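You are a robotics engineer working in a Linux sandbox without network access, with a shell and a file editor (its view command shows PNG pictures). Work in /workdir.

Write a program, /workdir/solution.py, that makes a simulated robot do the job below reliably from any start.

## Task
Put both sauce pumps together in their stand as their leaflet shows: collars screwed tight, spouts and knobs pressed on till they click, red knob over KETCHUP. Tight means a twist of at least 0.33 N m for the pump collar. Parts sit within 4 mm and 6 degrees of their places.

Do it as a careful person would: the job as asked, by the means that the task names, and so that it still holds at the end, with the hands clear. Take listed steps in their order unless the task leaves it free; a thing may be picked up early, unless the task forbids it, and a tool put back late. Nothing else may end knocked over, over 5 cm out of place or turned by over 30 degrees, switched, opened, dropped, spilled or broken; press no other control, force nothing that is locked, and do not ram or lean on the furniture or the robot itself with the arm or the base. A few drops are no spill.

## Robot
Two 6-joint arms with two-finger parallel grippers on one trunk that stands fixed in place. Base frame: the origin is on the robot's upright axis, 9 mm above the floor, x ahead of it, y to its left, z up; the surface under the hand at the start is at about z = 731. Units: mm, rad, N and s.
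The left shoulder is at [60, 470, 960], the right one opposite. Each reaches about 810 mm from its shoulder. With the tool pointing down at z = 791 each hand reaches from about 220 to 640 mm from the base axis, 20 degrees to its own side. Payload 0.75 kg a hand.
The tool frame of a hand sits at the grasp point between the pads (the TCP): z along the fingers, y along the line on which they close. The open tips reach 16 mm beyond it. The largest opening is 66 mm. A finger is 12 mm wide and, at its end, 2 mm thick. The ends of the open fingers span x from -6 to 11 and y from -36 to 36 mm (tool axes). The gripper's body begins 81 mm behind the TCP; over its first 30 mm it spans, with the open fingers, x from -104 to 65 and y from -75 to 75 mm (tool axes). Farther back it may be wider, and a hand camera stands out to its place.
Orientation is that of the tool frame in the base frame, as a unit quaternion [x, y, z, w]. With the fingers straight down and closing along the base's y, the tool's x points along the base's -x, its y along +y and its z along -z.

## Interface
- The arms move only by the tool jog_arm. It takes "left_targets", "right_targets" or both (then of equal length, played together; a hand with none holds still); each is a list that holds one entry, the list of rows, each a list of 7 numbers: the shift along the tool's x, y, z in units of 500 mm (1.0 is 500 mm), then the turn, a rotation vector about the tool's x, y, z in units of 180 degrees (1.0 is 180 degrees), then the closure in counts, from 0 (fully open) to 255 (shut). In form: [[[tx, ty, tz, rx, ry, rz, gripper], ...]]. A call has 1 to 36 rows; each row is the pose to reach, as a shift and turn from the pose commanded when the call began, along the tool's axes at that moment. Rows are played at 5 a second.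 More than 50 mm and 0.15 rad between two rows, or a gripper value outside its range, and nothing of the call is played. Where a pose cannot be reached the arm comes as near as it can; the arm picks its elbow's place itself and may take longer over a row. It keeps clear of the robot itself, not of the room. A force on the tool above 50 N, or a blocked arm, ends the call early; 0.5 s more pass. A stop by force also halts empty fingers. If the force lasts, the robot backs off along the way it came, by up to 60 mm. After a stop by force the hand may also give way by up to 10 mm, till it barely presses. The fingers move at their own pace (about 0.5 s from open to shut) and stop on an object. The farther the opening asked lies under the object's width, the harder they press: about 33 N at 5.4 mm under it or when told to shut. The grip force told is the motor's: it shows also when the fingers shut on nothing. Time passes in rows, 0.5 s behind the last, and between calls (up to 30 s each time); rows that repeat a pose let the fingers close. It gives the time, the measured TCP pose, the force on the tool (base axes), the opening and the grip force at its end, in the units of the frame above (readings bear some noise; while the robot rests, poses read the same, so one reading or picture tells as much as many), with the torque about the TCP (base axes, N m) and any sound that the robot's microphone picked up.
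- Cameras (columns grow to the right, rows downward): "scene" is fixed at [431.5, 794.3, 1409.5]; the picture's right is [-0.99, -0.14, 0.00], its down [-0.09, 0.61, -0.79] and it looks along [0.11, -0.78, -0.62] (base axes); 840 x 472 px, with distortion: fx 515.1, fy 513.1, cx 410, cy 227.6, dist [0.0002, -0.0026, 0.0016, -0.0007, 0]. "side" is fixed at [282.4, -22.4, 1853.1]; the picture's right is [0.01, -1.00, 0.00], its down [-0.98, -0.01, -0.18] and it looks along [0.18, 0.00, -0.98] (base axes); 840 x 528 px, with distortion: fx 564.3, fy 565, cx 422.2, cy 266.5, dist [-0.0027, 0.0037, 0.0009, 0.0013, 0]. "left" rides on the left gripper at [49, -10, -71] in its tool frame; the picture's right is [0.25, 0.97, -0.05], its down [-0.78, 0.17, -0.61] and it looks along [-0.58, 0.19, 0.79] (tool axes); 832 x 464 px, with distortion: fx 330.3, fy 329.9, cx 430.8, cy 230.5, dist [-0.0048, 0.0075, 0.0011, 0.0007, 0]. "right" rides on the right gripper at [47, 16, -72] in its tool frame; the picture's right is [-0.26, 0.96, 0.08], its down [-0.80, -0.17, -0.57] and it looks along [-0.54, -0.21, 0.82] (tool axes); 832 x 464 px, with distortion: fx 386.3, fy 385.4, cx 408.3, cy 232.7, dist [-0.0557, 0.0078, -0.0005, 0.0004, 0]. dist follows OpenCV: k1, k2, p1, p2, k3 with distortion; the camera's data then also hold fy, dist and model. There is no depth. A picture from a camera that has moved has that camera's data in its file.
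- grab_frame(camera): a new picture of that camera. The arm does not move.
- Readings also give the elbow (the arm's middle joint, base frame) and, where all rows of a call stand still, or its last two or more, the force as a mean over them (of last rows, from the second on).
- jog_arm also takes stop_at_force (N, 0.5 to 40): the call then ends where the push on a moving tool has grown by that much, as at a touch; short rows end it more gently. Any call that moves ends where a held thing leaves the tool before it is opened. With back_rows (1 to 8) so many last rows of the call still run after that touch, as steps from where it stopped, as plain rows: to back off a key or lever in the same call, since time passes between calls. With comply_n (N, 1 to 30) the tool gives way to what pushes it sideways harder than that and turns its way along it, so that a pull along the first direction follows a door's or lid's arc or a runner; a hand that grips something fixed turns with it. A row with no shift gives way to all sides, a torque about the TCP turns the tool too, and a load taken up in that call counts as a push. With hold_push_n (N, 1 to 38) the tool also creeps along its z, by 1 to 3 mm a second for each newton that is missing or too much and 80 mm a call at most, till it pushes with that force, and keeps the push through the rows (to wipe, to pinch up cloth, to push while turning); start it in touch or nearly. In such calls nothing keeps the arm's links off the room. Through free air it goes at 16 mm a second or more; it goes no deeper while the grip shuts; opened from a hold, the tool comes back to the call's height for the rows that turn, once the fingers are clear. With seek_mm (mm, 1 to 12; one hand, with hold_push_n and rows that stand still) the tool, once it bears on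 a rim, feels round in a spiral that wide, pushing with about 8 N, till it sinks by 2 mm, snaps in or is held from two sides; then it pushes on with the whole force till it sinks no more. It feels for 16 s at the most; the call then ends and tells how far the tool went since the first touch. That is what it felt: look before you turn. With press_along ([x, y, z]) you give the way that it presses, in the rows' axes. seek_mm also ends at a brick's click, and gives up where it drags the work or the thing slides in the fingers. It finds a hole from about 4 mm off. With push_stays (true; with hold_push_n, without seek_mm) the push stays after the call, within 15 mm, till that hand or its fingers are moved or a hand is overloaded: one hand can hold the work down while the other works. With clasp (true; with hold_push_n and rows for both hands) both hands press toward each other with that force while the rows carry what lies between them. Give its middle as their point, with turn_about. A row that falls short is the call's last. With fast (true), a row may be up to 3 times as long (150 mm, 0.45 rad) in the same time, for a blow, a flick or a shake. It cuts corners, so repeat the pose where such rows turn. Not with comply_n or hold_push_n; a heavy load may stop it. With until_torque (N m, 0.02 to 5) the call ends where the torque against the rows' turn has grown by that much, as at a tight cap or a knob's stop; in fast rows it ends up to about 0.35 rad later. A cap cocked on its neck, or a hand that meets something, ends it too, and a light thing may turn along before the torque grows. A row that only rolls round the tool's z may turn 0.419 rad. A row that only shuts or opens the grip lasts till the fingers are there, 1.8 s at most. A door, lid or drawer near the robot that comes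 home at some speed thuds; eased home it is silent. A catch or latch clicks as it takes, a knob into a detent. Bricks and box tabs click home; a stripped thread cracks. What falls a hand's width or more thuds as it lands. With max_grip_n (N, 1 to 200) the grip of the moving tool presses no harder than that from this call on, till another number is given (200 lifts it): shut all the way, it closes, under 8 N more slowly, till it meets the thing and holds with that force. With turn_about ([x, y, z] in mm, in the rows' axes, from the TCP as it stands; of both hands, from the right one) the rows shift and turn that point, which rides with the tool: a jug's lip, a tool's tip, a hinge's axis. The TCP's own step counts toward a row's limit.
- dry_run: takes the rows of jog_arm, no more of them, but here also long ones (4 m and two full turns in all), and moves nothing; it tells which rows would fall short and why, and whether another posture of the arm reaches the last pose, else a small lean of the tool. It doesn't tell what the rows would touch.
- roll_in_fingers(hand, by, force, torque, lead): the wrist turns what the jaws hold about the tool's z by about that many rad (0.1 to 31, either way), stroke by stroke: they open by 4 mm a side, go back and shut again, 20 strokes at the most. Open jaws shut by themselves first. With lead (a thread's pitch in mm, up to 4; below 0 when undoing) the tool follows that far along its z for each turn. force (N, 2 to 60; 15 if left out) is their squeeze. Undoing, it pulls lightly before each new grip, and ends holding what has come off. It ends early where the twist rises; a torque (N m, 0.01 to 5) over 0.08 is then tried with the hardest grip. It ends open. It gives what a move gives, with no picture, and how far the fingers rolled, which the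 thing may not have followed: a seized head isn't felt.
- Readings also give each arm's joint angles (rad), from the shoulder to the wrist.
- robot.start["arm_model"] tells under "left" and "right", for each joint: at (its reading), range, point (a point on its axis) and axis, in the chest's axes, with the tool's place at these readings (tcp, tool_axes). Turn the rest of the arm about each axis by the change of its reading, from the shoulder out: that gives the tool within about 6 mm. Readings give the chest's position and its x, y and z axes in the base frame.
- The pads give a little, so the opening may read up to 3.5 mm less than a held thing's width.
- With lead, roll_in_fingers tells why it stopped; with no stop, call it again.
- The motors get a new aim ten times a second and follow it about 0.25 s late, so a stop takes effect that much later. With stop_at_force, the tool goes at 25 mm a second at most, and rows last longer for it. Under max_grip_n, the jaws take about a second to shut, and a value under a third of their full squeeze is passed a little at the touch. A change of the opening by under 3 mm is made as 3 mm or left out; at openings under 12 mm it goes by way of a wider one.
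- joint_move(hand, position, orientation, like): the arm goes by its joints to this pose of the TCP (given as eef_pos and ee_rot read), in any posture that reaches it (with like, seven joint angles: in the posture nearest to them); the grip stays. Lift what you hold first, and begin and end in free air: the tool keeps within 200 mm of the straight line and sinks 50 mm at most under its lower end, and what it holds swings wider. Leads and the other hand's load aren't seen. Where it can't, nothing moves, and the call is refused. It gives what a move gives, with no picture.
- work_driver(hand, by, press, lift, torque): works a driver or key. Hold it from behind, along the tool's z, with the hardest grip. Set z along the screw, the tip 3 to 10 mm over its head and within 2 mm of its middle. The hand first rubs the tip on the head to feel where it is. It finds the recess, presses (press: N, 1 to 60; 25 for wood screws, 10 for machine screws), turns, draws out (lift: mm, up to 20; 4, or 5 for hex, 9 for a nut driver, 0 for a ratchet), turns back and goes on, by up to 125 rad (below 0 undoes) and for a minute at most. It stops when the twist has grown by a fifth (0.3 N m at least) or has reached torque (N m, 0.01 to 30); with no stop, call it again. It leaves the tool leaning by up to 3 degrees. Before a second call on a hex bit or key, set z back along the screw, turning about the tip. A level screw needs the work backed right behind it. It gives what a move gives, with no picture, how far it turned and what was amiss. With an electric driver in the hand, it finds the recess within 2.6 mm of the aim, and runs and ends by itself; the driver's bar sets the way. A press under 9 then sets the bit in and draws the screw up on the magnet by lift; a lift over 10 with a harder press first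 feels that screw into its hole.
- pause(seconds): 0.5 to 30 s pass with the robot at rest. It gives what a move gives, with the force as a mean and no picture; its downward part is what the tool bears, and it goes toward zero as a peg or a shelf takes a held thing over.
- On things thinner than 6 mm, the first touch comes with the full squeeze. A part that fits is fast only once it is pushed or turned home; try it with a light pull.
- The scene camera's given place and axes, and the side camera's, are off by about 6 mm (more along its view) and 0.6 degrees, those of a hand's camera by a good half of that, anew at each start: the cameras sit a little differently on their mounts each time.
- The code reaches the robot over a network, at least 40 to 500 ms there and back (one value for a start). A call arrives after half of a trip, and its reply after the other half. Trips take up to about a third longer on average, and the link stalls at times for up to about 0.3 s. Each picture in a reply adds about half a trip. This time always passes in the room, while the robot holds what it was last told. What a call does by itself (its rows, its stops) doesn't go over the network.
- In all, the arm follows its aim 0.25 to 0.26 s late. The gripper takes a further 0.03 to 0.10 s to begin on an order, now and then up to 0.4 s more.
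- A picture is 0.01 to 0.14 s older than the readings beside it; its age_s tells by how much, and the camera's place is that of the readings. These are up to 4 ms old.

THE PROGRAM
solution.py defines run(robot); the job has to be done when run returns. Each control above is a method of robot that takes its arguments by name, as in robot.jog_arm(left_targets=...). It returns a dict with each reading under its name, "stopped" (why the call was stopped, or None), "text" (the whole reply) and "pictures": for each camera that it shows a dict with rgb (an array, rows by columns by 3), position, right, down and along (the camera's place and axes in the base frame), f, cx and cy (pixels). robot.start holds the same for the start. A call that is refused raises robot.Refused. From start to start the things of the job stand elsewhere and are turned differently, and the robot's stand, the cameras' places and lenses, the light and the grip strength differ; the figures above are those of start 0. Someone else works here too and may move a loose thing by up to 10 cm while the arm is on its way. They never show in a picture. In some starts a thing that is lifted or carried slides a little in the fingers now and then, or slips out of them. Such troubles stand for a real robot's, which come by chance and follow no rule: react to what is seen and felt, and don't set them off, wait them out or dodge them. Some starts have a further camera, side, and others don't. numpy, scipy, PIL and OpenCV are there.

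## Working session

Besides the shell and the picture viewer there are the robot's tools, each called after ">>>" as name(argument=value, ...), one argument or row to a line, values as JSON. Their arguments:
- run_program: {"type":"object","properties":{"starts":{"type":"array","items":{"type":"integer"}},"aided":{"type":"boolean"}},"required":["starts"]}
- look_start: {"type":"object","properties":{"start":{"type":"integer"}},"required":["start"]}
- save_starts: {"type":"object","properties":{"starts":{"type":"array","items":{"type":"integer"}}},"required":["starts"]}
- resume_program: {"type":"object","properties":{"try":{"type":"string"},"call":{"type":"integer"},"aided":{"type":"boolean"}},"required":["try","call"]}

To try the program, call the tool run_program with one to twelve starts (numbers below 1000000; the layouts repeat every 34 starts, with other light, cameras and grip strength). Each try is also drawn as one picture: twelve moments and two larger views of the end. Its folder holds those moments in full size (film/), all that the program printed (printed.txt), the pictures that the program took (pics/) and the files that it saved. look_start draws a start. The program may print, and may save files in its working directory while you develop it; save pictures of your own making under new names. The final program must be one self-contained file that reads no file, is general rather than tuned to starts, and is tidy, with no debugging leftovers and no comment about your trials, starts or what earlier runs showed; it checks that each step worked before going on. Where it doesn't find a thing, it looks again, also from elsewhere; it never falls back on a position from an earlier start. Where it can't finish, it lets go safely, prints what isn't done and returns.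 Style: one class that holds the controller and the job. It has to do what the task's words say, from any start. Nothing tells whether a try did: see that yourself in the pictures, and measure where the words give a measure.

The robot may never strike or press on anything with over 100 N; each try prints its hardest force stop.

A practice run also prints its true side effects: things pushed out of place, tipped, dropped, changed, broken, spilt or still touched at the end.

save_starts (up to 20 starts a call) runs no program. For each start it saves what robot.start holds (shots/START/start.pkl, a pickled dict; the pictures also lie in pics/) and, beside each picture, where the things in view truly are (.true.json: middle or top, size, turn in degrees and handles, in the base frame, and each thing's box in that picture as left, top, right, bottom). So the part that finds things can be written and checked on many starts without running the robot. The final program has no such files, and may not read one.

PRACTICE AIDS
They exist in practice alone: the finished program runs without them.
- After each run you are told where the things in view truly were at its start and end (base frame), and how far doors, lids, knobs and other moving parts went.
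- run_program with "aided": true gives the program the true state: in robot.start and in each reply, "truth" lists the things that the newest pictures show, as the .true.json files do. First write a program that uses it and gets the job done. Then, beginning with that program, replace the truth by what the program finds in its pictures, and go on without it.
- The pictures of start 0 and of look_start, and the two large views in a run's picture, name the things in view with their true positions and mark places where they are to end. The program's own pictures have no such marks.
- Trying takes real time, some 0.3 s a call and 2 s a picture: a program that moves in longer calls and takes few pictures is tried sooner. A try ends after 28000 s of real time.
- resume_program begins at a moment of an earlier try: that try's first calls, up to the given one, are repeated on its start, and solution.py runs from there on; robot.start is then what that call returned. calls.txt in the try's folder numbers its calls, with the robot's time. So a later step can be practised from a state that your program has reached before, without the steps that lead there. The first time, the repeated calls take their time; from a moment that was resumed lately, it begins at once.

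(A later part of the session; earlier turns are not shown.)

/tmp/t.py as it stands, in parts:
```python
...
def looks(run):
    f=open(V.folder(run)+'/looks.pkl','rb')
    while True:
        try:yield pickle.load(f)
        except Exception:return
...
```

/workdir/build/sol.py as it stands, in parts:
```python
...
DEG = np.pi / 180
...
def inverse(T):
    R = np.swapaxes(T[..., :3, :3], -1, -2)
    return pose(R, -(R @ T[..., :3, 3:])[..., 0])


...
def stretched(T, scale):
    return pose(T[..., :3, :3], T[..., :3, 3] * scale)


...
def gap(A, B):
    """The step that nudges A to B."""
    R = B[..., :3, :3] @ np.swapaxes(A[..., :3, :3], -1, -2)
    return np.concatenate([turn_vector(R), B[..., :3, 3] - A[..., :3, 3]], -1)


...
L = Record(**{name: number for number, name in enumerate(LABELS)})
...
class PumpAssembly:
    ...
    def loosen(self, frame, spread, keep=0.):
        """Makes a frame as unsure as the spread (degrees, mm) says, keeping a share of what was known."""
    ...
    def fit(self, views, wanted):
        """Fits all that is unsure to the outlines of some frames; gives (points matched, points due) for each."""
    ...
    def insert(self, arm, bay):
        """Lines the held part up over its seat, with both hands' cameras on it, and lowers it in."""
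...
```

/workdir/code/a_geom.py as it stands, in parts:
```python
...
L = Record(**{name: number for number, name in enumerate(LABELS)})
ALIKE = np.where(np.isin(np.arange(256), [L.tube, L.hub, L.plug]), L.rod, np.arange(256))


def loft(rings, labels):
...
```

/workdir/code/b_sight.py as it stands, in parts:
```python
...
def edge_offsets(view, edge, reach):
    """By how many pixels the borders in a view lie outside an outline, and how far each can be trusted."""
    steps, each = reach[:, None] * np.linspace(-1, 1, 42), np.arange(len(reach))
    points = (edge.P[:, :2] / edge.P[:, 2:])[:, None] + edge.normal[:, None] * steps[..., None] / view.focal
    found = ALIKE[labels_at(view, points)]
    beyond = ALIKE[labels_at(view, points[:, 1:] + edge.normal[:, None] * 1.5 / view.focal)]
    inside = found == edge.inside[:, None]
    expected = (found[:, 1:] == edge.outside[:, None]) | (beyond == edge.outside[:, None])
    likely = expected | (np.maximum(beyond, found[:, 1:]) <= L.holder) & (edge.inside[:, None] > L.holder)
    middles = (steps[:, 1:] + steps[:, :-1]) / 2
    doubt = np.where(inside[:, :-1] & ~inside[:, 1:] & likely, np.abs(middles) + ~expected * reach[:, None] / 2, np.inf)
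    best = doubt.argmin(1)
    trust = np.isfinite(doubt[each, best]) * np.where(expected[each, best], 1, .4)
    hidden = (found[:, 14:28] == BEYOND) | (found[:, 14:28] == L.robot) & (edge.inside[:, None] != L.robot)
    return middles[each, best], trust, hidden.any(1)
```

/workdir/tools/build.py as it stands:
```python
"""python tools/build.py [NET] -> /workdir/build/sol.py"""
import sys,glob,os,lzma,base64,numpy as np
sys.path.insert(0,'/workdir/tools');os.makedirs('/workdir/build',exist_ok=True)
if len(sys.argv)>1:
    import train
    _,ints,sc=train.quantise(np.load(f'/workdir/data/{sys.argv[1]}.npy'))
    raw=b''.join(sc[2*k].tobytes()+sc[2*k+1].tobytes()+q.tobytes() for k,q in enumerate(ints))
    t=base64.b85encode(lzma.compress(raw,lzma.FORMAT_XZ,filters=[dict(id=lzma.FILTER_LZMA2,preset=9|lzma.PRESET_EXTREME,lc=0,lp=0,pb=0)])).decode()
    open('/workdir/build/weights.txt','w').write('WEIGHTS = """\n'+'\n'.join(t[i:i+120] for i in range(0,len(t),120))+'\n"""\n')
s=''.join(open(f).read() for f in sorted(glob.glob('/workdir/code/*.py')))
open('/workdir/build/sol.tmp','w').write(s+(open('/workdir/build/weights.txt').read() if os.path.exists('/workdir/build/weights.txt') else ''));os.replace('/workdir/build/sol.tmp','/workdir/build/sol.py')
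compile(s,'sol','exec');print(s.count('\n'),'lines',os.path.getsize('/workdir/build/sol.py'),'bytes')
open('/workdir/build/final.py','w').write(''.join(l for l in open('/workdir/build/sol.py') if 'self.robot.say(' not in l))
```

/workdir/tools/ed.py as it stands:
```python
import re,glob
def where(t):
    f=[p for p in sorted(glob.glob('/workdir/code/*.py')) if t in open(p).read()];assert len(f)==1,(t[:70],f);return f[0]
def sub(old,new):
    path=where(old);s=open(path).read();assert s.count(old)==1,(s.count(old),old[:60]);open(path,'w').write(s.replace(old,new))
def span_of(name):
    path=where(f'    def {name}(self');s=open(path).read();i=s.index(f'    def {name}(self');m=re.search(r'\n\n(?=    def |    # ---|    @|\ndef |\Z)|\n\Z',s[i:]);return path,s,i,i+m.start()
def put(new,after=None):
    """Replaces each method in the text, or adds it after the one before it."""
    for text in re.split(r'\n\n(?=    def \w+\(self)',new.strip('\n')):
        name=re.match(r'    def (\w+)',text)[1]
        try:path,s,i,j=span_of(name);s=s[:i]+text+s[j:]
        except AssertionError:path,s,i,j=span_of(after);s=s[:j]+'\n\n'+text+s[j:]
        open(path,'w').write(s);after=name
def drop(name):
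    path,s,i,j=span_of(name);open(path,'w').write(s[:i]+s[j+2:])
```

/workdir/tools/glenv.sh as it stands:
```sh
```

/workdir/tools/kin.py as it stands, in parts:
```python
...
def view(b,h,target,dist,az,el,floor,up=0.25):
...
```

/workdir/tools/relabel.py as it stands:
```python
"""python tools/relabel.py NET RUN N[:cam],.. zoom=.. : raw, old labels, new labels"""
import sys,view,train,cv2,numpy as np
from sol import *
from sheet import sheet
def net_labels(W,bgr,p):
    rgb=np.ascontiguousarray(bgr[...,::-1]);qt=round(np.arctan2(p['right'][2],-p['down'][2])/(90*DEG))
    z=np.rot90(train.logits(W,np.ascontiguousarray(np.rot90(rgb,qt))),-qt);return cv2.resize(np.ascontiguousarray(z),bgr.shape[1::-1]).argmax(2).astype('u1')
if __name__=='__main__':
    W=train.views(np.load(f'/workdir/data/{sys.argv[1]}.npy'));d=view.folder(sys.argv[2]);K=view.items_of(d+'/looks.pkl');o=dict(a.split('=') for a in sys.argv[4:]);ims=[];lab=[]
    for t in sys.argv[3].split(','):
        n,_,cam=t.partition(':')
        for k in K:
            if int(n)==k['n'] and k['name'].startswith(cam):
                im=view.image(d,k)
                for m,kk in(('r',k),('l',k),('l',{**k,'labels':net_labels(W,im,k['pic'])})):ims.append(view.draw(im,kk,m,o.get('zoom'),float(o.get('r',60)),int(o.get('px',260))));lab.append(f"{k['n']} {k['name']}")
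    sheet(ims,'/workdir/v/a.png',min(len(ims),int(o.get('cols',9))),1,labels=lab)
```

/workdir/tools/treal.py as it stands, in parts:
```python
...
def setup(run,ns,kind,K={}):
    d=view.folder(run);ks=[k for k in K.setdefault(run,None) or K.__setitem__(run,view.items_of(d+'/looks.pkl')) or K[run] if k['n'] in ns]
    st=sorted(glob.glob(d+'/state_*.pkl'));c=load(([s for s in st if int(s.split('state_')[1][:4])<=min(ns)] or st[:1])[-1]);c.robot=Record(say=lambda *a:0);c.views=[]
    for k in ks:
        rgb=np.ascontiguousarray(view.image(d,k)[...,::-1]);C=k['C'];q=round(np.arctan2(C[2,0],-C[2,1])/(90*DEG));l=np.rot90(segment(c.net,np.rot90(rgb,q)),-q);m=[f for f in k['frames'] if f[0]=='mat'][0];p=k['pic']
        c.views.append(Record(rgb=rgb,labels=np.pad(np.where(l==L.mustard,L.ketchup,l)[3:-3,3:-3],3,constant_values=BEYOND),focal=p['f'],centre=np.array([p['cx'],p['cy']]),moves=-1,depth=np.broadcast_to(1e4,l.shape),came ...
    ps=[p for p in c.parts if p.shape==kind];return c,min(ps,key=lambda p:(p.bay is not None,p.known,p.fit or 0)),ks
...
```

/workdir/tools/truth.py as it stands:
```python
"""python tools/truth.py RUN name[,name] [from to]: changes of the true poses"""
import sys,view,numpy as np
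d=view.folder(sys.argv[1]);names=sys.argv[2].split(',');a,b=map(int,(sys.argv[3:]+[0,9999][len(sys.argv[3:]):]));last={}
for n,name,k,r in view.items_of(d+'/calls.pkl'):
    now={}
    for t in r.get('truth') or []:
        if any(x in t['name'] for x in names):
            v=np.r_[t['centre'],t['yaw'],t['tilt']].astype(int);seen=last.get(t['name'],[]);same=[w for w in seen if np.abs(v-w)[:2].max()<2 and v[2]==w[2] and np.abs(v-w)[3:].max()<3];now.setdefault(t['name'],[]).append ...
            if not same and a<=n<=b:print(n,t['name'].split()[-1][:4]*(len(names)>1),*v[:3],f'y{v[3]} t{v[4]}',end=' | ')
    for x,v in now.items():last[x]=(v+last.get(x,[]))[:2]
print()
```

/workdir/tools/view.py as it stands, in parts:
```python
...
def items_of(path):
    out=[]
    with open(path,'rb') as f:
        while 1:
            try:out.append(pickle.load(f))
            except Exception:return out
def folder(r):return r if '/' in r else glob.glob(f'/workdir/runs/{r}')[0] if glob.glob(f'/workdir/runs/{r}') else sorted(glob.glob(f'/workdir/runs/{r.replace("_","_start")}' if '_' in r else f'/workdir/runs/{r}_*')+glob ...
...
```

```bash
cd /workdir && . tools/env.sh && python tools/treal.py 026_166:barrel:237+239+251+253+237,239 ; python - <<'E'
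from ed import *
sub('''ALIKE = np.where(np.isin(np.arange(256), [L.tube, L.hub, L.plug]), L.rod, np.arange(256))
''','''ALIKE = np.where(np.isin(np.arange(256), [L.tube, L.hub, L.plug]), L.rod, np.arange(256))
WHOLE = np.where(np.isin(ALIKE, [L.knob_top, L.stem]), L.knob, ALIKE)
''')
sub('''    inside = found == edge.inside[:, None]
''','''    outer = WHOLE[edge.inside] != WHOLE[edge.outside]
    inside = (found == edge.inside[:, None]) | (WHOLE[found] == WHOLE[edge.inside, None]) & outer[:, None]
''')
E
python tools/build.py; python tools/treal.py 026_153:knob:928+930+945+928,930+930,945
```

```text
026_166 barrel 237 fit 0.59 [274.9  56.7 759.6] tilt 83 flat False | true (array([283.,  59., 759.]), 87)
026_166 barrel 239 fit 0.61 [275.1  56.2 757.6] tilt 87 flat True | true (array([283.,  59., 759.]), 87)
026_166 barrel 251 fit 0.00 [361.1  71.6 798.3] tilt 0 flat True | true (array([283.,  59., 759.]), 87)
026_166 barrel 253 fit 0.63 [275.2  56.1 757.6] tilt 87 flat True | true (array([283.,  59., 759.]), 87)
026_166 barrel 237,239 fit 0.66 [275.   56.2 757.6] tilt 87 flat True | true (array([283.,  59., 759.]), 87)
2119 lines 670899 bytes
026_153 knob 928 fit 0.43 [ 382.5 -118.6  761.9] tilt 84 flat False | true (array([ 387., -117.,  764.]), 90)
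026_153 knob 930 fit 0.38 [ 385.2 -124.   757.6] tilt 0 flat True | true (array([ 387., -117.,  764.]), 90)
026_153 knob 945 fit 0.00 [ 378.7 -118.   764.5] tilt 38 flat False | true (array([ 387., -117.,  764.]), 90)
026_153 knob 928,930 fit 0.32 [ 381.8 -119.7  760.3] tilt 21 flat False | true (array([ 387., -117.,  764.]), 90)
026_153 knob 930,945 fit 0.30 [ 381.5 -118.8  761.6] tilt 46 flat False | true (array([ 387., -117.,  764.]), 90)
```

```bash
cd /workdir && . tools/env.sh && python - <<'E'
from ed import *
sub('''WHOLE = np.where(np.isin(ALIKE, [L.knob_top, L.stem]), L.knob, ALIKE)
''','''ALIKE[[L.knob_top, L.stem]] = L.knob
''')
sub('''    outer = WHOLE[edge.inside] != WHOLE[edge.outside]
    inside = (found == edge.inside[:, None]) | (WHOLE[found] == WHOLE[edge.inside, None]) & outer[:, None]
''','''    inside = found == edge.inside[:, None]
''')
E
python tools/build.py; python tools/treal.py 026_153:knob:928+930+945+928,930+930,945; python tools/twild.py knob v=1;  python tools/twild.py knob v=1 views=1
```

```text
2118 lines 670748 bytes
026_153 knob 928 fit 0.69 [ 383.2 -119.1  763.1] tilt 90 flat True | true (array([ 387., -117.,  764.]), 90)
026_153 knob 930 fit 0.66 [ 384.3 -119.6  763.1] tilt 90 flat True | true (array([ 387., -117.,  764.]), 90)
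026_153 knob 945 fit 0.69 [ 384.  -118.5  763.1] tilt 90 flat True | true (array([ 387., -117.,  764.]), 90)
026_153 knob 928,930 fit 0.75 [ 383.9 -118.8  763.1] tilt 90 flat True | true (array([ 387., -117.,  764.]), 90)
026_153 knob 930,945 fit 0.78 [ 383.8 -118.7  763.1] tilt 90 flat True | true (array([ 387., -117.,  764.]), 90)
{'knob': '7/7 false 0 0.6s'}
104 knob [1505] err 10 fit 0.64 true fit 0.65 [ -2.5 392.4  43.5] tilt 180.0 yaw -104.5 | [-10.2 392.7  52.4] tilt 169.3 yaw -179.8
110 knob [2581] err 31 fit 0.67 true fit 0.66 [ 54.1  32.1 118.5] tilt 0.0 yaw -34.3 | [ 64.2  23.2 127.5] tilt 45.1 yaw -40.3
{'knob': '5/7 false 2 0.6s'}
```

```bash
cd /workdir && . tools/env.sh && cat > /tmp/kn.py <<'E'
from treal import *
import sol
for run in '024_137 024_145 025_151 026_149 024_139 021_75 021_71'.split():
    d=view.folder(run)
    try:K=view.items_of(d+'/looks.pkl')
    except Exception:continue
    for st in sorted(glob.glob(d+'/state_*insert.pkl')):
        n0=int(st.split('state_')[1][:4]);ks=[k for k in K if k['n']>n0][:8];held=[f for f in ks[0]['frames'] if f[5] and f[0]=='knob']
        if not held:continue
        ks=[k for k in ks if any(f[5] and f[0]=='knob' for f in k['frames'])];last=ks[-1];ks=[k for k in ks if k['frames'] is last['frames'] or np.array_equal(k['offsets'],last['offsets'])]
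        try:c,p,_=setup(run,[k['n'] for k in ks],'knob')
        except Exception as e:print(run,e);break
        arm=next(a for a in c.arms if a.held);p=arm.held;m=[f for f in last['frames'] if f[0]=='mat'][0];f=[f for f in last['frames'] if f[4]==p.number][0]
        T=stretched(inverse(m[1])@f[1],1/m[2]);p.parent=c.mat;out=[]
        for vs in (c.views,[v for v,k in zip(c.views,ks) if k['name']==arm.hand]):
          for merged in (0,1):
            sol.ALIKE[[L.knob_top,L.stem]]=L.knob if merged else (L.knob_top,L.stem)
            p.T=T;c.P*=0;c.loosen(p,(3,3,0,1.5,1.5,1.5));a,b=c.fit(vs,[p])[p.number];e=gap(T,p.T);out.append(f'{a/b:.2f} {e[:2]/DEG}{e[3:]} sd{np.sqrt(np.diag(c.P)[p.slot][3:5].sum()):.2f}')
        print(run,n0,len(ks),' | '.join(out))
E
python /tmp/kn.py
```

```text
024_137 638 2 0.89 [0.3 0.2][-0.2  0.2 -0.1] sd0.39 | 0.92 [0.2 0.2][-0.1  0.1 -0.1] sd0.38 | 0.94 [0.3 0.2][-0.2  0.3 -0. ] sd0.70 | 0.90 [0.3 0.1][ 0.1  0.1 -0.1] sd0.75
024_137 679 2 0.81 [-0.1  0.2][-0.1 -0.1 -0.1] sd0.42 | 0.82 [-0.4 -0.1][-0.  -0.  -0.1] sd0.38 | 0.88 [-0.1  0.2][ 0.   0.1 -0.2] sd0.59 | 0.80 [-0.3  0.2][-0.2 -0.1  0.1] sd0.65
024_145 671 2 0.88 [-0.1  0.1][-0.  -0.1 -0.1] sd0.38 | 0.96 [-0.3 -0.3][ 0.2  0.  -0.2] sd0.35 | 0.96 [-0.2  0.1][-0.  -0.1 -0.1] sd0.66 | 0.93 [-0.3 -0.4][ 0.2 -0.  -0.2] sd0.70
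024_145 724 2 0.81 [-0.3 -0.5][ 0.2 -0.  -0. ] sd0.40 | 0.86 [-0.4 -0.1][ 0.1 -0.1 -0.1] sd0.42 | 0.82 [-0.2  0.1][-0.3 -0.1  0.3] sd0.60 | 0.86 [-0.5  0.5][-0.3 -0.1  0.3] sd0.63
025_151 663 2 0.83 [-0.3  0.3][-0.  -0.1 -0. ] sd0.48 | 0.89 [ 0.1 -0.3][ 0.2  0.  -0.1] sd0.41 | 0.93 [-0.4  0.2][-0.1 -0.1  0. ] sd0.69 | 0.91 [ 0.1 -0.2][ 0.3  0.1 -0.2] sd0.74
025_151 720 2 0.84 [0.2 0.3][-0.  0.  0.] sd0.39 | 0.92 [-0.5  0.4][-0.3 -0.1  0.2] sd0.39 | 0.95 [0.5 0.5][-0.2  0.1  0.1] sd0.57 | 0.91 [-0.4  0.4][-0.2 -0.1  0.1] sd0.61
026_149 817 2 0.87 [-0.4  0.4][-0.  -0.1 -0.2] sd0.38 | 0.89 [-0.4 -0. ][ 0.3  0.  -0.2] sd0.37 | 0.91 [-0.5  0.5][-0.5 -0.5  0.1] sd0.70 | 0.85 [-0.6  0. ][ 0.  -0.2 -0.1] sd0.76
026_149 861 2 0.66 [-0.4  0.2][ 0.1 -0.1 -0.1] sd0.46 | 0.71 [-0.4  0.4][-0.1  0.1 -0.1] sd0.41 | 0.82 [-0.2  0.2][ 0.4 -0.2 -0.1] sd0.72 | 0.82 [-0.2 -0. ][ 0.1  0.  -0. ] sd0.74
024_139 701 2 0.91 [ 0.1 -0.2][ 0.1 -0.   0. ] sd0.34 | 0.96 [ 0.1 -0.4][0.1 0.1 0.1] sd0.31 | 0.93 [-0.1 -0.1][ 0.1 -0.  -0. ] sd0.65 | 0.98 [-0.1 -0.1][0.2 0.  0. ] sd0.66
024_139 761 2 0.90 [0.  0.3][-0.6 -0.1  0.3] sd0.37 | 0.87 [-0.1 -0.3][-0.5 -0.1  0.2] sd0.38 | 0.93 [-0.   0.1][-0.4 -0.1  0.2] sd0.66 | 0.91 [0.2 0.1][-0.4 -0.1  0.2] sd0.70
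```

```bash
cd /workdir && . tools/env.sh && tr_ 024_148 0 24 130 | grep "ball\|look " | head -20; python tools/truth.py 024_148 ball 0 12 | head; tr_ 024_148 24 400 130 | grep "ball" | head -20
```

```text
4 look side stand 0.59
4 look scene stand 0.59
4 look R stand 0.63
4 look L stand 0.63
7 look L stand 0.63
9 look L stand 0.70
11 look L stand 0.54
13 look L stand 0.53 sta1:0.21
16 look R stand 0.64
18 look R stand 0.75
20 look R stand 0.61 sta1:0.53
22 look R stand 0.85
22 find ball#41 0.36 [451.7 397. 750. ] tilt 0.0 yaw 4.3
22 find ball#42 0.00 [537.9 14.5 750.1] tilt 0.0 yaw 4.3
24 look L stand 0.74 pan23:0.69 lid27:0.59
1  463 395 757 y-154 t0 | 
35 find ball#41 0.00 [451.6 396.8 749.2] tilt 0.0 yaw 4.3 
38 find ball#41 0.00 [451.7 396.8 749.1] tilt 0.0 yaw 4.3 
41 find ball#41 0.00 [451.7 396.8 749. ] tilt 0.0 yaw 4.3 
126 free_ball
126 seek ball#42
128 find ball#41 0.00 [452.4 396.5 749.3] tilt 0.0 yaw 4.3
130 find ball#42 0.00 [537.9 14.7 749.3] tilt 0.0 yaw 4.3 
130 find ball#42 0.00 [537.9 14.7 749.3] tilt 0.0 yaw 4.3
132 find ball#42 0.00 [537.9 14.7 749.4] tilt 0.0 yaw 4.3 
137 find ball#41 0.44 [450.8 397.7 749.4] tilt 0.0 yaw 4.3
143 find ball#42 0.00 [537.8 14.6 749.3] tilt 0.0 yaw 4.3
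153 find ball#42 0.57 [621.6 -21.8 749.3] tilt 0.0 yaw 4.3
162 free_ball
174 find ball#41 0.00 [452.2 396.4 749.5] tilt 0.0 yaw 4.3 
174 find ball#42 0.00 [621. -22.5 749.7] tilt 0.0 yaw 4.3 
174 find ball#42 0.00 [621. -22.5 749.7] tilt 0.0 yaw 4.3 
174 free_ball
181 free_ball
181 seek ball#42
183 find ball#41 0.00 [452.2 396.4 749.6] tilt 0.0 yaw 4.3 
```

```bash
cd /workdir && . tools/env.sh && python tools/relabel.py n6 024_148 11,13,35,38,128,137 zoom=452,397,757 r=30 px=180 cols=9 && cp v/a.png v/b.png && python tools/relabel.py n6 024_148 143,151,153,169,174 zoom=621,-22,757 r=30 px=180 cols=9 && python -c "
import cv2,numpy as np
a,b=cv2.imread('v/b.png'),cv2.imread('v/a.png');cv2.imwrite('v/a.png',np.vstack([a,b]))"
```

```text
(no output)
```

View /workdir/v/a.png

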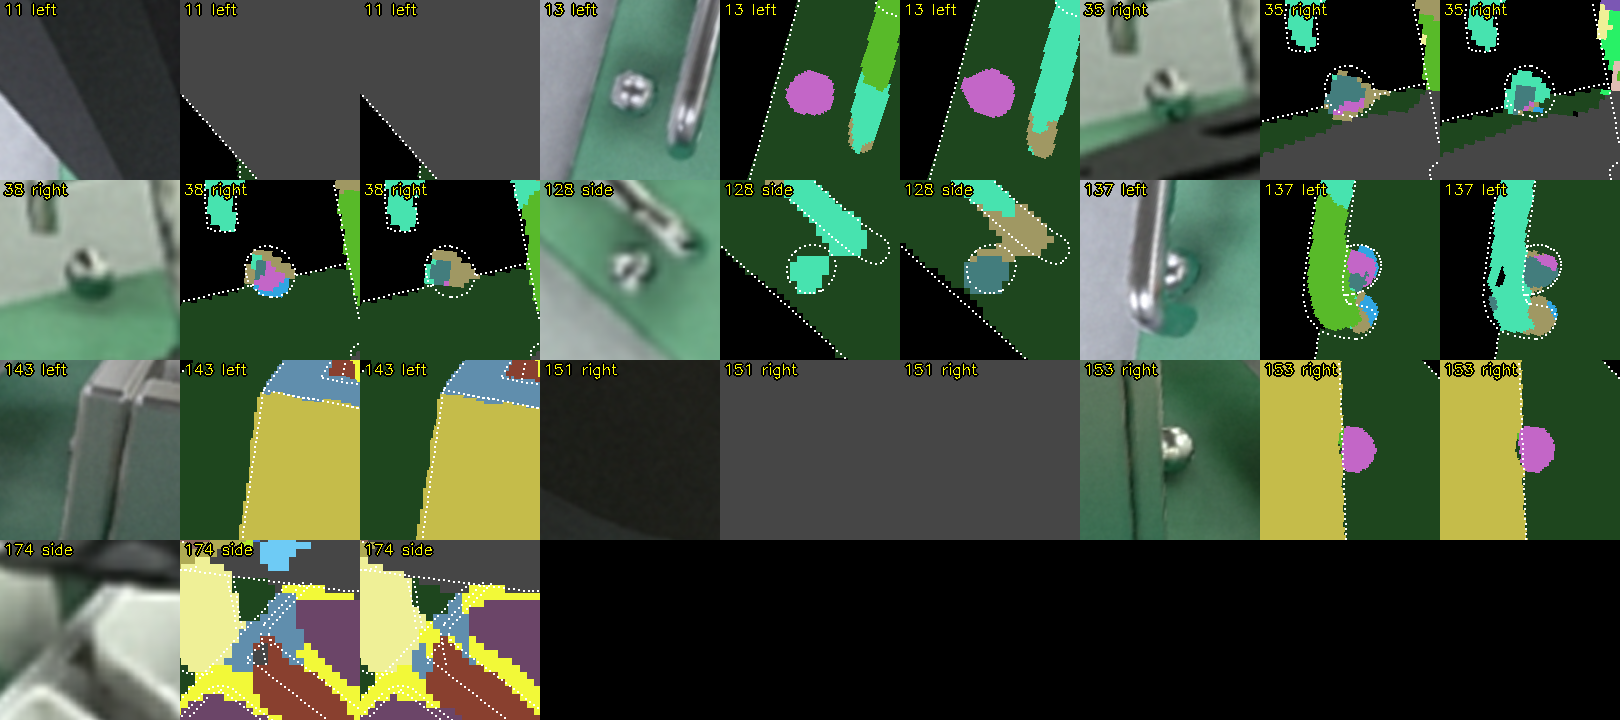

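```bash
cd /workdir && . tools/env.sh && python tools/truth.py 026_166 barrel 0 240 | head -30; tr_ 026_166 45 86 170 | cut -c1-170 | grep -v "travel\|^[0-9]* find"
```

```text
1  368 76 800 y-36 t0 | 1  384 -3 800 y24 t0 | 46  283 59 759 y-83 t87 | 52  382 -1 832 y24 t1 | 54  308 -26 815 y12 t1 | 56  309 -27 790 y12 t0 | 209  309 -26 825 y13 t0 | 211  566 21 931 y-11 t0 | 215  565 19 921 y-12 t0 | 216  565 20 918 y-11 t0 | 217  565 18 921 y-11 t0 | 220  564 18 909 y-11 t0 | 223  566 15 908 y-11 t0 | 224  562 20 899 y-11 t2 | 225  563 18 898 y-11 t2 | 226  564 19 841 y-11 t2 | 227  564 19 833 y-11 t0 | 
45 look L stand 0.77 pan23:0.86
45 pose_in pan [0.4 0.8 0.2 -0.2 -0.1 0.9] 0.8582677165354331
45 -> True
45 real 3.1
45 put_in grate 0
45 choose grate#0 -> grate#24 
45 pose_in grate [-0.5 -0.8 0.6 -55.3 -349.8 -10.5] None
45 plan grate#24 arr(1, 4, 4) 4 -> {cost=inf arm=left grip=0 spot=None}
45 hindrance grate#24 arr(1, 4, 4) inf
45 plan grate#24 arr(1, 4, 4) 6 -> {cost=inf arm=left grip=0 spot=None}
45 hindrance grate#24 arr(1, 4, 4) inf
45 plan grate#24 arr(1, 4, 4) 6 -> {cost=inf arm=left grip=0 spot=None}
45 hindrance grate#24 arr(1, 4, 4) inf
45 plan grate#24 arr(1, 4, 4) 6 -> {cost=6.72 arm=right grip=129 spot=None} 
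45 -> barrel#30
45 -> barrel#30
45 -> barrel#30
45 plan barrel#30 arr(39, 4, 4) 4 -> {cost=0.38 arm=left grip=36 spot=None}
45 pick L barrel#30 36
45 approach L barrel#30 {tips=arr(144, 4, 4) widths=arr(144,) openings=arr(144,) costs=arr(144,)} 36
47 look L stand 0.84 bar30:0.99 spr37:0.55
48 glide L [376.9 -7.6 865.3] t10 a-60 err [0.4 -0.6 0.6] [-0.2 -0.1 -0.2] F [1.3 -1.6 2.9] Mz -0.04 w 52.0
49 look L stand 0.81 bar30:0.98 spr37:0.57
50 glide L [377.6 -8.8 849.3] t10 a-60 err [1. -0.3 1.5] [-0.2 -0.1 0. ] F [1.8 -1.6 2.8] Mz -0.06 w 52.0
50 -> [377.6 -8.8 849.3] t10 a-60
51 open_to L 0.00 -> 32.8
52 glide L [377.6 -8.8 884.3] t10 a-60 err [-0.9 1.4 -2.5] [0. 0.1 0.2] F [-1.2 -0.1 -4. ] Mz -0.01 w 32.8
53 look L stand 0.79 jar26:0.59 bar30:0.93 spr37:0.58 bal42:0.00 held [374.9 -6. 784.8] tilt 0.3 yaw -59.4
53 set_down L arr(39, 4, 4)
53 carry L arr(39, 4, 4) 26
55 look L stand 0.77 bar30:0.92 held [299.6 -29.9 768.7] tilt 0.6 yaw -71.0
56 glide L [302.3 -32.4 840. ] t10 a-69 err [-0.2 -0.2 1.1] [-0.1 0.2 0.2] F [1.7 -1.6 2.3] Mz 0.05 w 32.8
56 withdraw left
57 open_to L 51.76 -> 51.6
58 glide L [300.3 -29.4 882.8] t10 a-69 err [0.5 1.8 -1.8] [0.3 -0.2 -0.2] F [0.1 -0.1 -3.9] Mz -0.02 w 51.6
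59 look L stand 0.77 jar26:0.43 bar29:0.00 bar30:0.95 spr37:0.58
59 choose grate#0 -> grate#24 
59 pose_in grate [-0.3 -1.2 0.8 -55. -349.4 -10.2] 0.8
59 plan grate#24 arr(1, 4, 4) 6 -> {cost=6.96 arm=right grip=129 spot=None} 
59 pick R grate#24 129
59 approach R grate#24 {tips=arr(623, 4, 4) widths=arr(623,) openings=arr(623,) costs=arr(623,)} 129
61 look R stand 0.71 sta1:0.48 pan23:0.34 gra24:0.99 col36:0.52
62 glide R [418.6 -309.3 793.6] t15 a95 err [1. 0.2 1. ] [0.1 -0.1 -0.2] F [2.1 0.4 3.3] Mz -0.01 w 52.0
63 look R stand 0.72 sta1:0.58 pan23:0.22 gra24:0.98 col36:0.52
64 glide R [418.1 -307.3 777.2] t15 a95 err [0.4 0.1 0.9] [0.1 -0.1 -0.2] F [0.9 0.8 1.8] Mz -0.04 w 52.0
64 -> [418.1 -307.3 777.2] t15 a95
65 open_to R 0.00 -> 40.8
66 glide R [418.1 -307.3 812.2] t15 a95 err [-1.7 -0.9 -2.1] [-0.1 0.4 0.3] F [-0.5 -0.9 -5.3] Mz -0.01 w 40.8
67 look R stand 0.67 sta1:0.37 pan23:0.23 gra24:0.87 col36:0.54 held [414.1 -289.3 782.7] tilt 0.4 yaw 5.7
67 insert R grate#0
67 carry R arr(1, 4, 4) 19.70
67 park left
69 watch L [443.6 56.2 780.5] arr(3, 6) 55
72 look R L stand 0.59 pan23:0.48 gra24:0.63 bar29:0.00 spo31:0.56 spo32:0.36 plu34:0.21 spr38:0.30 held [443.6 54.2 792.2] tilt 18.8 yaw 4.1
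73 glide R [435.9 37. 810.1] t26 a42 err [0.3 1.2 2.2] [-0. -0.2 0.3] F [2. 0.2 1.7] Mz 0.0 w 40.8
74 glide R [435.9 37. 810.1] t26 a42 err [0.4 0.6 1.5] [-0.1 -0.1 0.2] F [1.8 4.2 -0.5] Mz 0.0 w 40.8
75 glide R [435.9 37. 810.1] t26 a42 err [0.5 0.3 1.4] [-0.1 -0.1 0.1] F [0.7 1. -0.5] Mz 0.06 w 40.8
77 look R L stand 0.56 sta1:0.56 pan23:0.51 gra24:0.57 jar26:0.30 bar29:0.00 spo31:0.50 spo32:0.40 plu34:0.27 spr38:0.22 held [444.4 57.3 786. ] tilt 20.0 yaw 4.2
78 glide R [435.9 36.6 800.6] t26 a42 err [-0.7 0.3 0.4] [0.1 0.2 0. ] F [1.1 2.9 3.1] Mz -0.03 w 40.8
80 look R L stand 0.55 sta1:0.57 pan23:0.19 gra24:0.57 bar29:0.00 spo32:0.55 plu33:0.41 plu34:0.12 spr38:0.32 held [443.2 57.7 775.4] tilt 19.9 yaw 4.2
81 glide R [436. 36.3 800.5] t26 a42 err [0.1 -0.3 -0.3] [-0.2 -0.1 0.1] F [-5.5 -7.2 1.1] Mz -0.07 w 40.8
81 withdraw right
82 open_to R 51.79 -> 52.0
83 glide R [421.6 29.2 839. ] t26 a41 err [1.2 -0.4 -2. ] [0.3 -0.1 -0.1] F [7.3 8.4 -2.6] Mz 0.04 w 52.0
83 check_seat grate#24 R left
85 look R L stand 0.64 pan23:0.52 gra24:0.89 jar25:0.35 bar29:0.00 spo31:0.52 spo32:0.34 spr38:0.36
85 pose_in grate [-0.3 -1.6 0. 0.1 -0.2 0.2] 0.8865979381443299
85 -> True
85 real 5.1
85 put_in jar -1
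85 choose jar#-1 -> jar#26 
85 pose_in jar [0.1 0.1 -8.6 78.8 -151.6 -8.3] None
85 plan jar#26 arr(1, 4, 4) 4 -> {cost=2.59 arm=right grip=108 spot=None} 
85 pick R jar#26 108
85 approach R jar#26 {tips=arr(116, 4, 4) widths=arr(116,) openings=arr(116,) costs=arr(116,)} 108
85 park left
```

```bash
cd /workdir && . tools/env.sh && tr_ 026_166 22 45 170 | grep -v "^[0-9]* find"; python tools/view.py 026_166 33-45 zoom=368,76,800 r=110 px=300 mode=o cols=5
```

```text
22 look R stand 0.72
22 redness knob#39 33 -> 0.12 
22 redness knob#40 33 -> 0.66 
22 redness stand#1 8 1 -> 0.42 
22 redness stand#1 8 -1 -> 0.11 
22 -> True
22 real 1.9
22 put_in pan 0
22 choose pan#0 -> pan#23 
22 pose_in pan [0. 0. -4.6 -50.9 265.1 -8.2] 0.8680057388809183
22 plan pan#23 arr(1, 4, 4) 4 -> {cost=7.59 arm=left grip=218 spot=None} 
22 pick L pan#23 218
22 approach L pan#23 {tips=arr(573, 4, 4) widths=arr(573,) openings=arr(573,) costs=arr(573,)} 218
23 travel L [354.6 312.7 820.8] t5 a-91 err [1.7 -0.3 0.8] 
24 look L stand 0.72 sta1:0.26 pan23:0.93 plu33:0.56
25 glide L [352.2 312.6 791.5] t5 a-92 err [0.9 0.3 0.8] [0.2 -0.2 0.5] F [1.8 1.3 2.7] Mz 0.01 w 12.0
26 look L stand 0.80 pan23:0.97
27 glide L [352. 312.2 775.5] t5 a-91 err [0.1 -0.8 -0.4] [-0.1 -0. -0.1] F [2.1 -0.3 1.9] Mz 0.05 w 12.0
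27 -> [352. 312.2 775.5] t5 a-91
28 open_to L 0.00 -> 2.0
29 glide L [352. 312.2 810.5] t5 a-91 err [-2.2 0.9 -1.2] [0.1 0.2 -0.3] F [-0.6 0.3 -4.6] Mz -0.01 w 2.0
30 look L stand 0.76 pan23:0.95 plu33:0.52 held [373.7 315.5 786.8] tilt 0.7 yaw -1.2
30 insert L pan#0
30 carry L arr(1, 4, 4) 17.30
31 travel L [418.3 54.2 800.2] t5 a-86 err [-1.5 0.9 -0.8]
31 watch R [443.6 57.9 764.1] arr(3, 6) 55
31 travel R [473.6 -278.1 960.4] t13 a-177 err [121.9 -202.2 137.3] 
31 -> False
32 look L stand 0.63 pan23:0.61 bar30:0.10 held [442.1 59.6 777. ] tilt 0.8 yaw 3.9
33 glide L [420.4 52.3 790.4] t5 a-78 err [0.7 2. -0.8] [-0.2 0.2 -0.1] F [-6.9 7.6 0.1] Mz -0.06 w 2.0
34 glide L [420.4 52.3 790.4] t5 a-78 err [0.3 1.6 -0.8] [0.1 -0.1 0.1] F [-4.5 5.5 -0.3] Mz -0.07 w 2.0
35 glide L [420.4 52.3 790.4] t5 a-78 err [-0.6 0.7 -0.6] [0.1 0.1 0.1] F [-5.7 7.6 0.6] Mz -0.04 w 2.0
36 look L stand 0.62 pan23:0.69 bar29:0.32 bar30:0.17 held [443.1 57.5 767.6] tilt 0.5 yaw 4.0
37 glide L [420.6 52.3 790. ] t5 a-73 err [1.1 0.6 -0.2] [0.1 -0.1 0.1] F [4.3 -3.8 -0.1] Mz -0.07 w 2.0
38 glide L [420.6 52.3 790. ] t5 a-73 err [-0.2 0.8 -0. ] [0.1 -0.1 0.1] F [8.9 -9.2 -3.2] Mz 0.05 w 2.0
39 look L stand 0.60 pan23:0.64 bar29:0.39 bar30:0.38 held [443.8 57.8 767.9] tilt 0.2 yaw 4.0
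40 glide L [420.6 52.4 782.6] t5 a-70 err [0.3 -0.1 1.4] [-0.1 0. 0.1] F [-7.2 7.6 2.8] Mz -0.01 w 2.0
41 look L stand 0.69 pan23:0.74 bar29:0.32 held [444. 57.3 761.8] tilt 1.0 yaw 4.5
42 glide L [420.8 52.6 782.5] t6 a-73 err [0.4 -0. 1.4] [0.1 0.2 0. ] F [6.1 -7.1 0.3] Mz 0.09 w 2.0
42 withdraw left
43 open_to L 12.50 -> 12.0
44 glide L [420.3 54.3 825.8] t6 a-73 err [-0. 0.7 -1.3] [0.4 -0. 0. ] F [1. 0.2 -5. ] Mz -0.03 w 12.0
44 check_seat pan#23 left
45 look L stand 0.77 pan23:0.86
45 pose_in pan [0.4 0.8 0.2 -0.2 -0.1 0.9] 0.8582677165354331
45 -> True
45 real 3.1
45 put_in grate 0
45 choose grate#0 -> grate#24 
45 pose_in grate [-0.5 -0.8 0.6 -55.3 -349.8 -10.5] None
45 plan grate#24 arr(1, 4, 4) 4 -> {cost=inf arm=left grip=0 spot=None}
45 hindrance grate#24 arr(1, 4, 4) inf
45 plan grate#24 arr(1, 4, 4) 6 -> {cost=inf arm=left grip=0 spot=None}
45 hindrance grate#24 arr(1, 4, 4) inf
45 plan grate#24 arr(1, 4, 4) 6 -> {cost=inf arm=left grip=0 spot=None}
45 hindrance grate#24 arr(1, 4, 4) inf
45 plan grate#24 arr(1, 4, 4) 6 -> {cost=6.72 arm=right grip=129 spot=None} 
45 -> barrel#30
45 -> barrel#30
45 -> barrel#30
45 plan barrel#30 arr(39, 4, 4) 4 -> {cost=0.38 arm=left grip=36 spot=None}
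45 pick L barrel#30 36
45 approach L barrel#30 {tips=arr(144, 4, 4) widths=arr(144,) openings=arr(144,) costs=arr(144,)} 36
```

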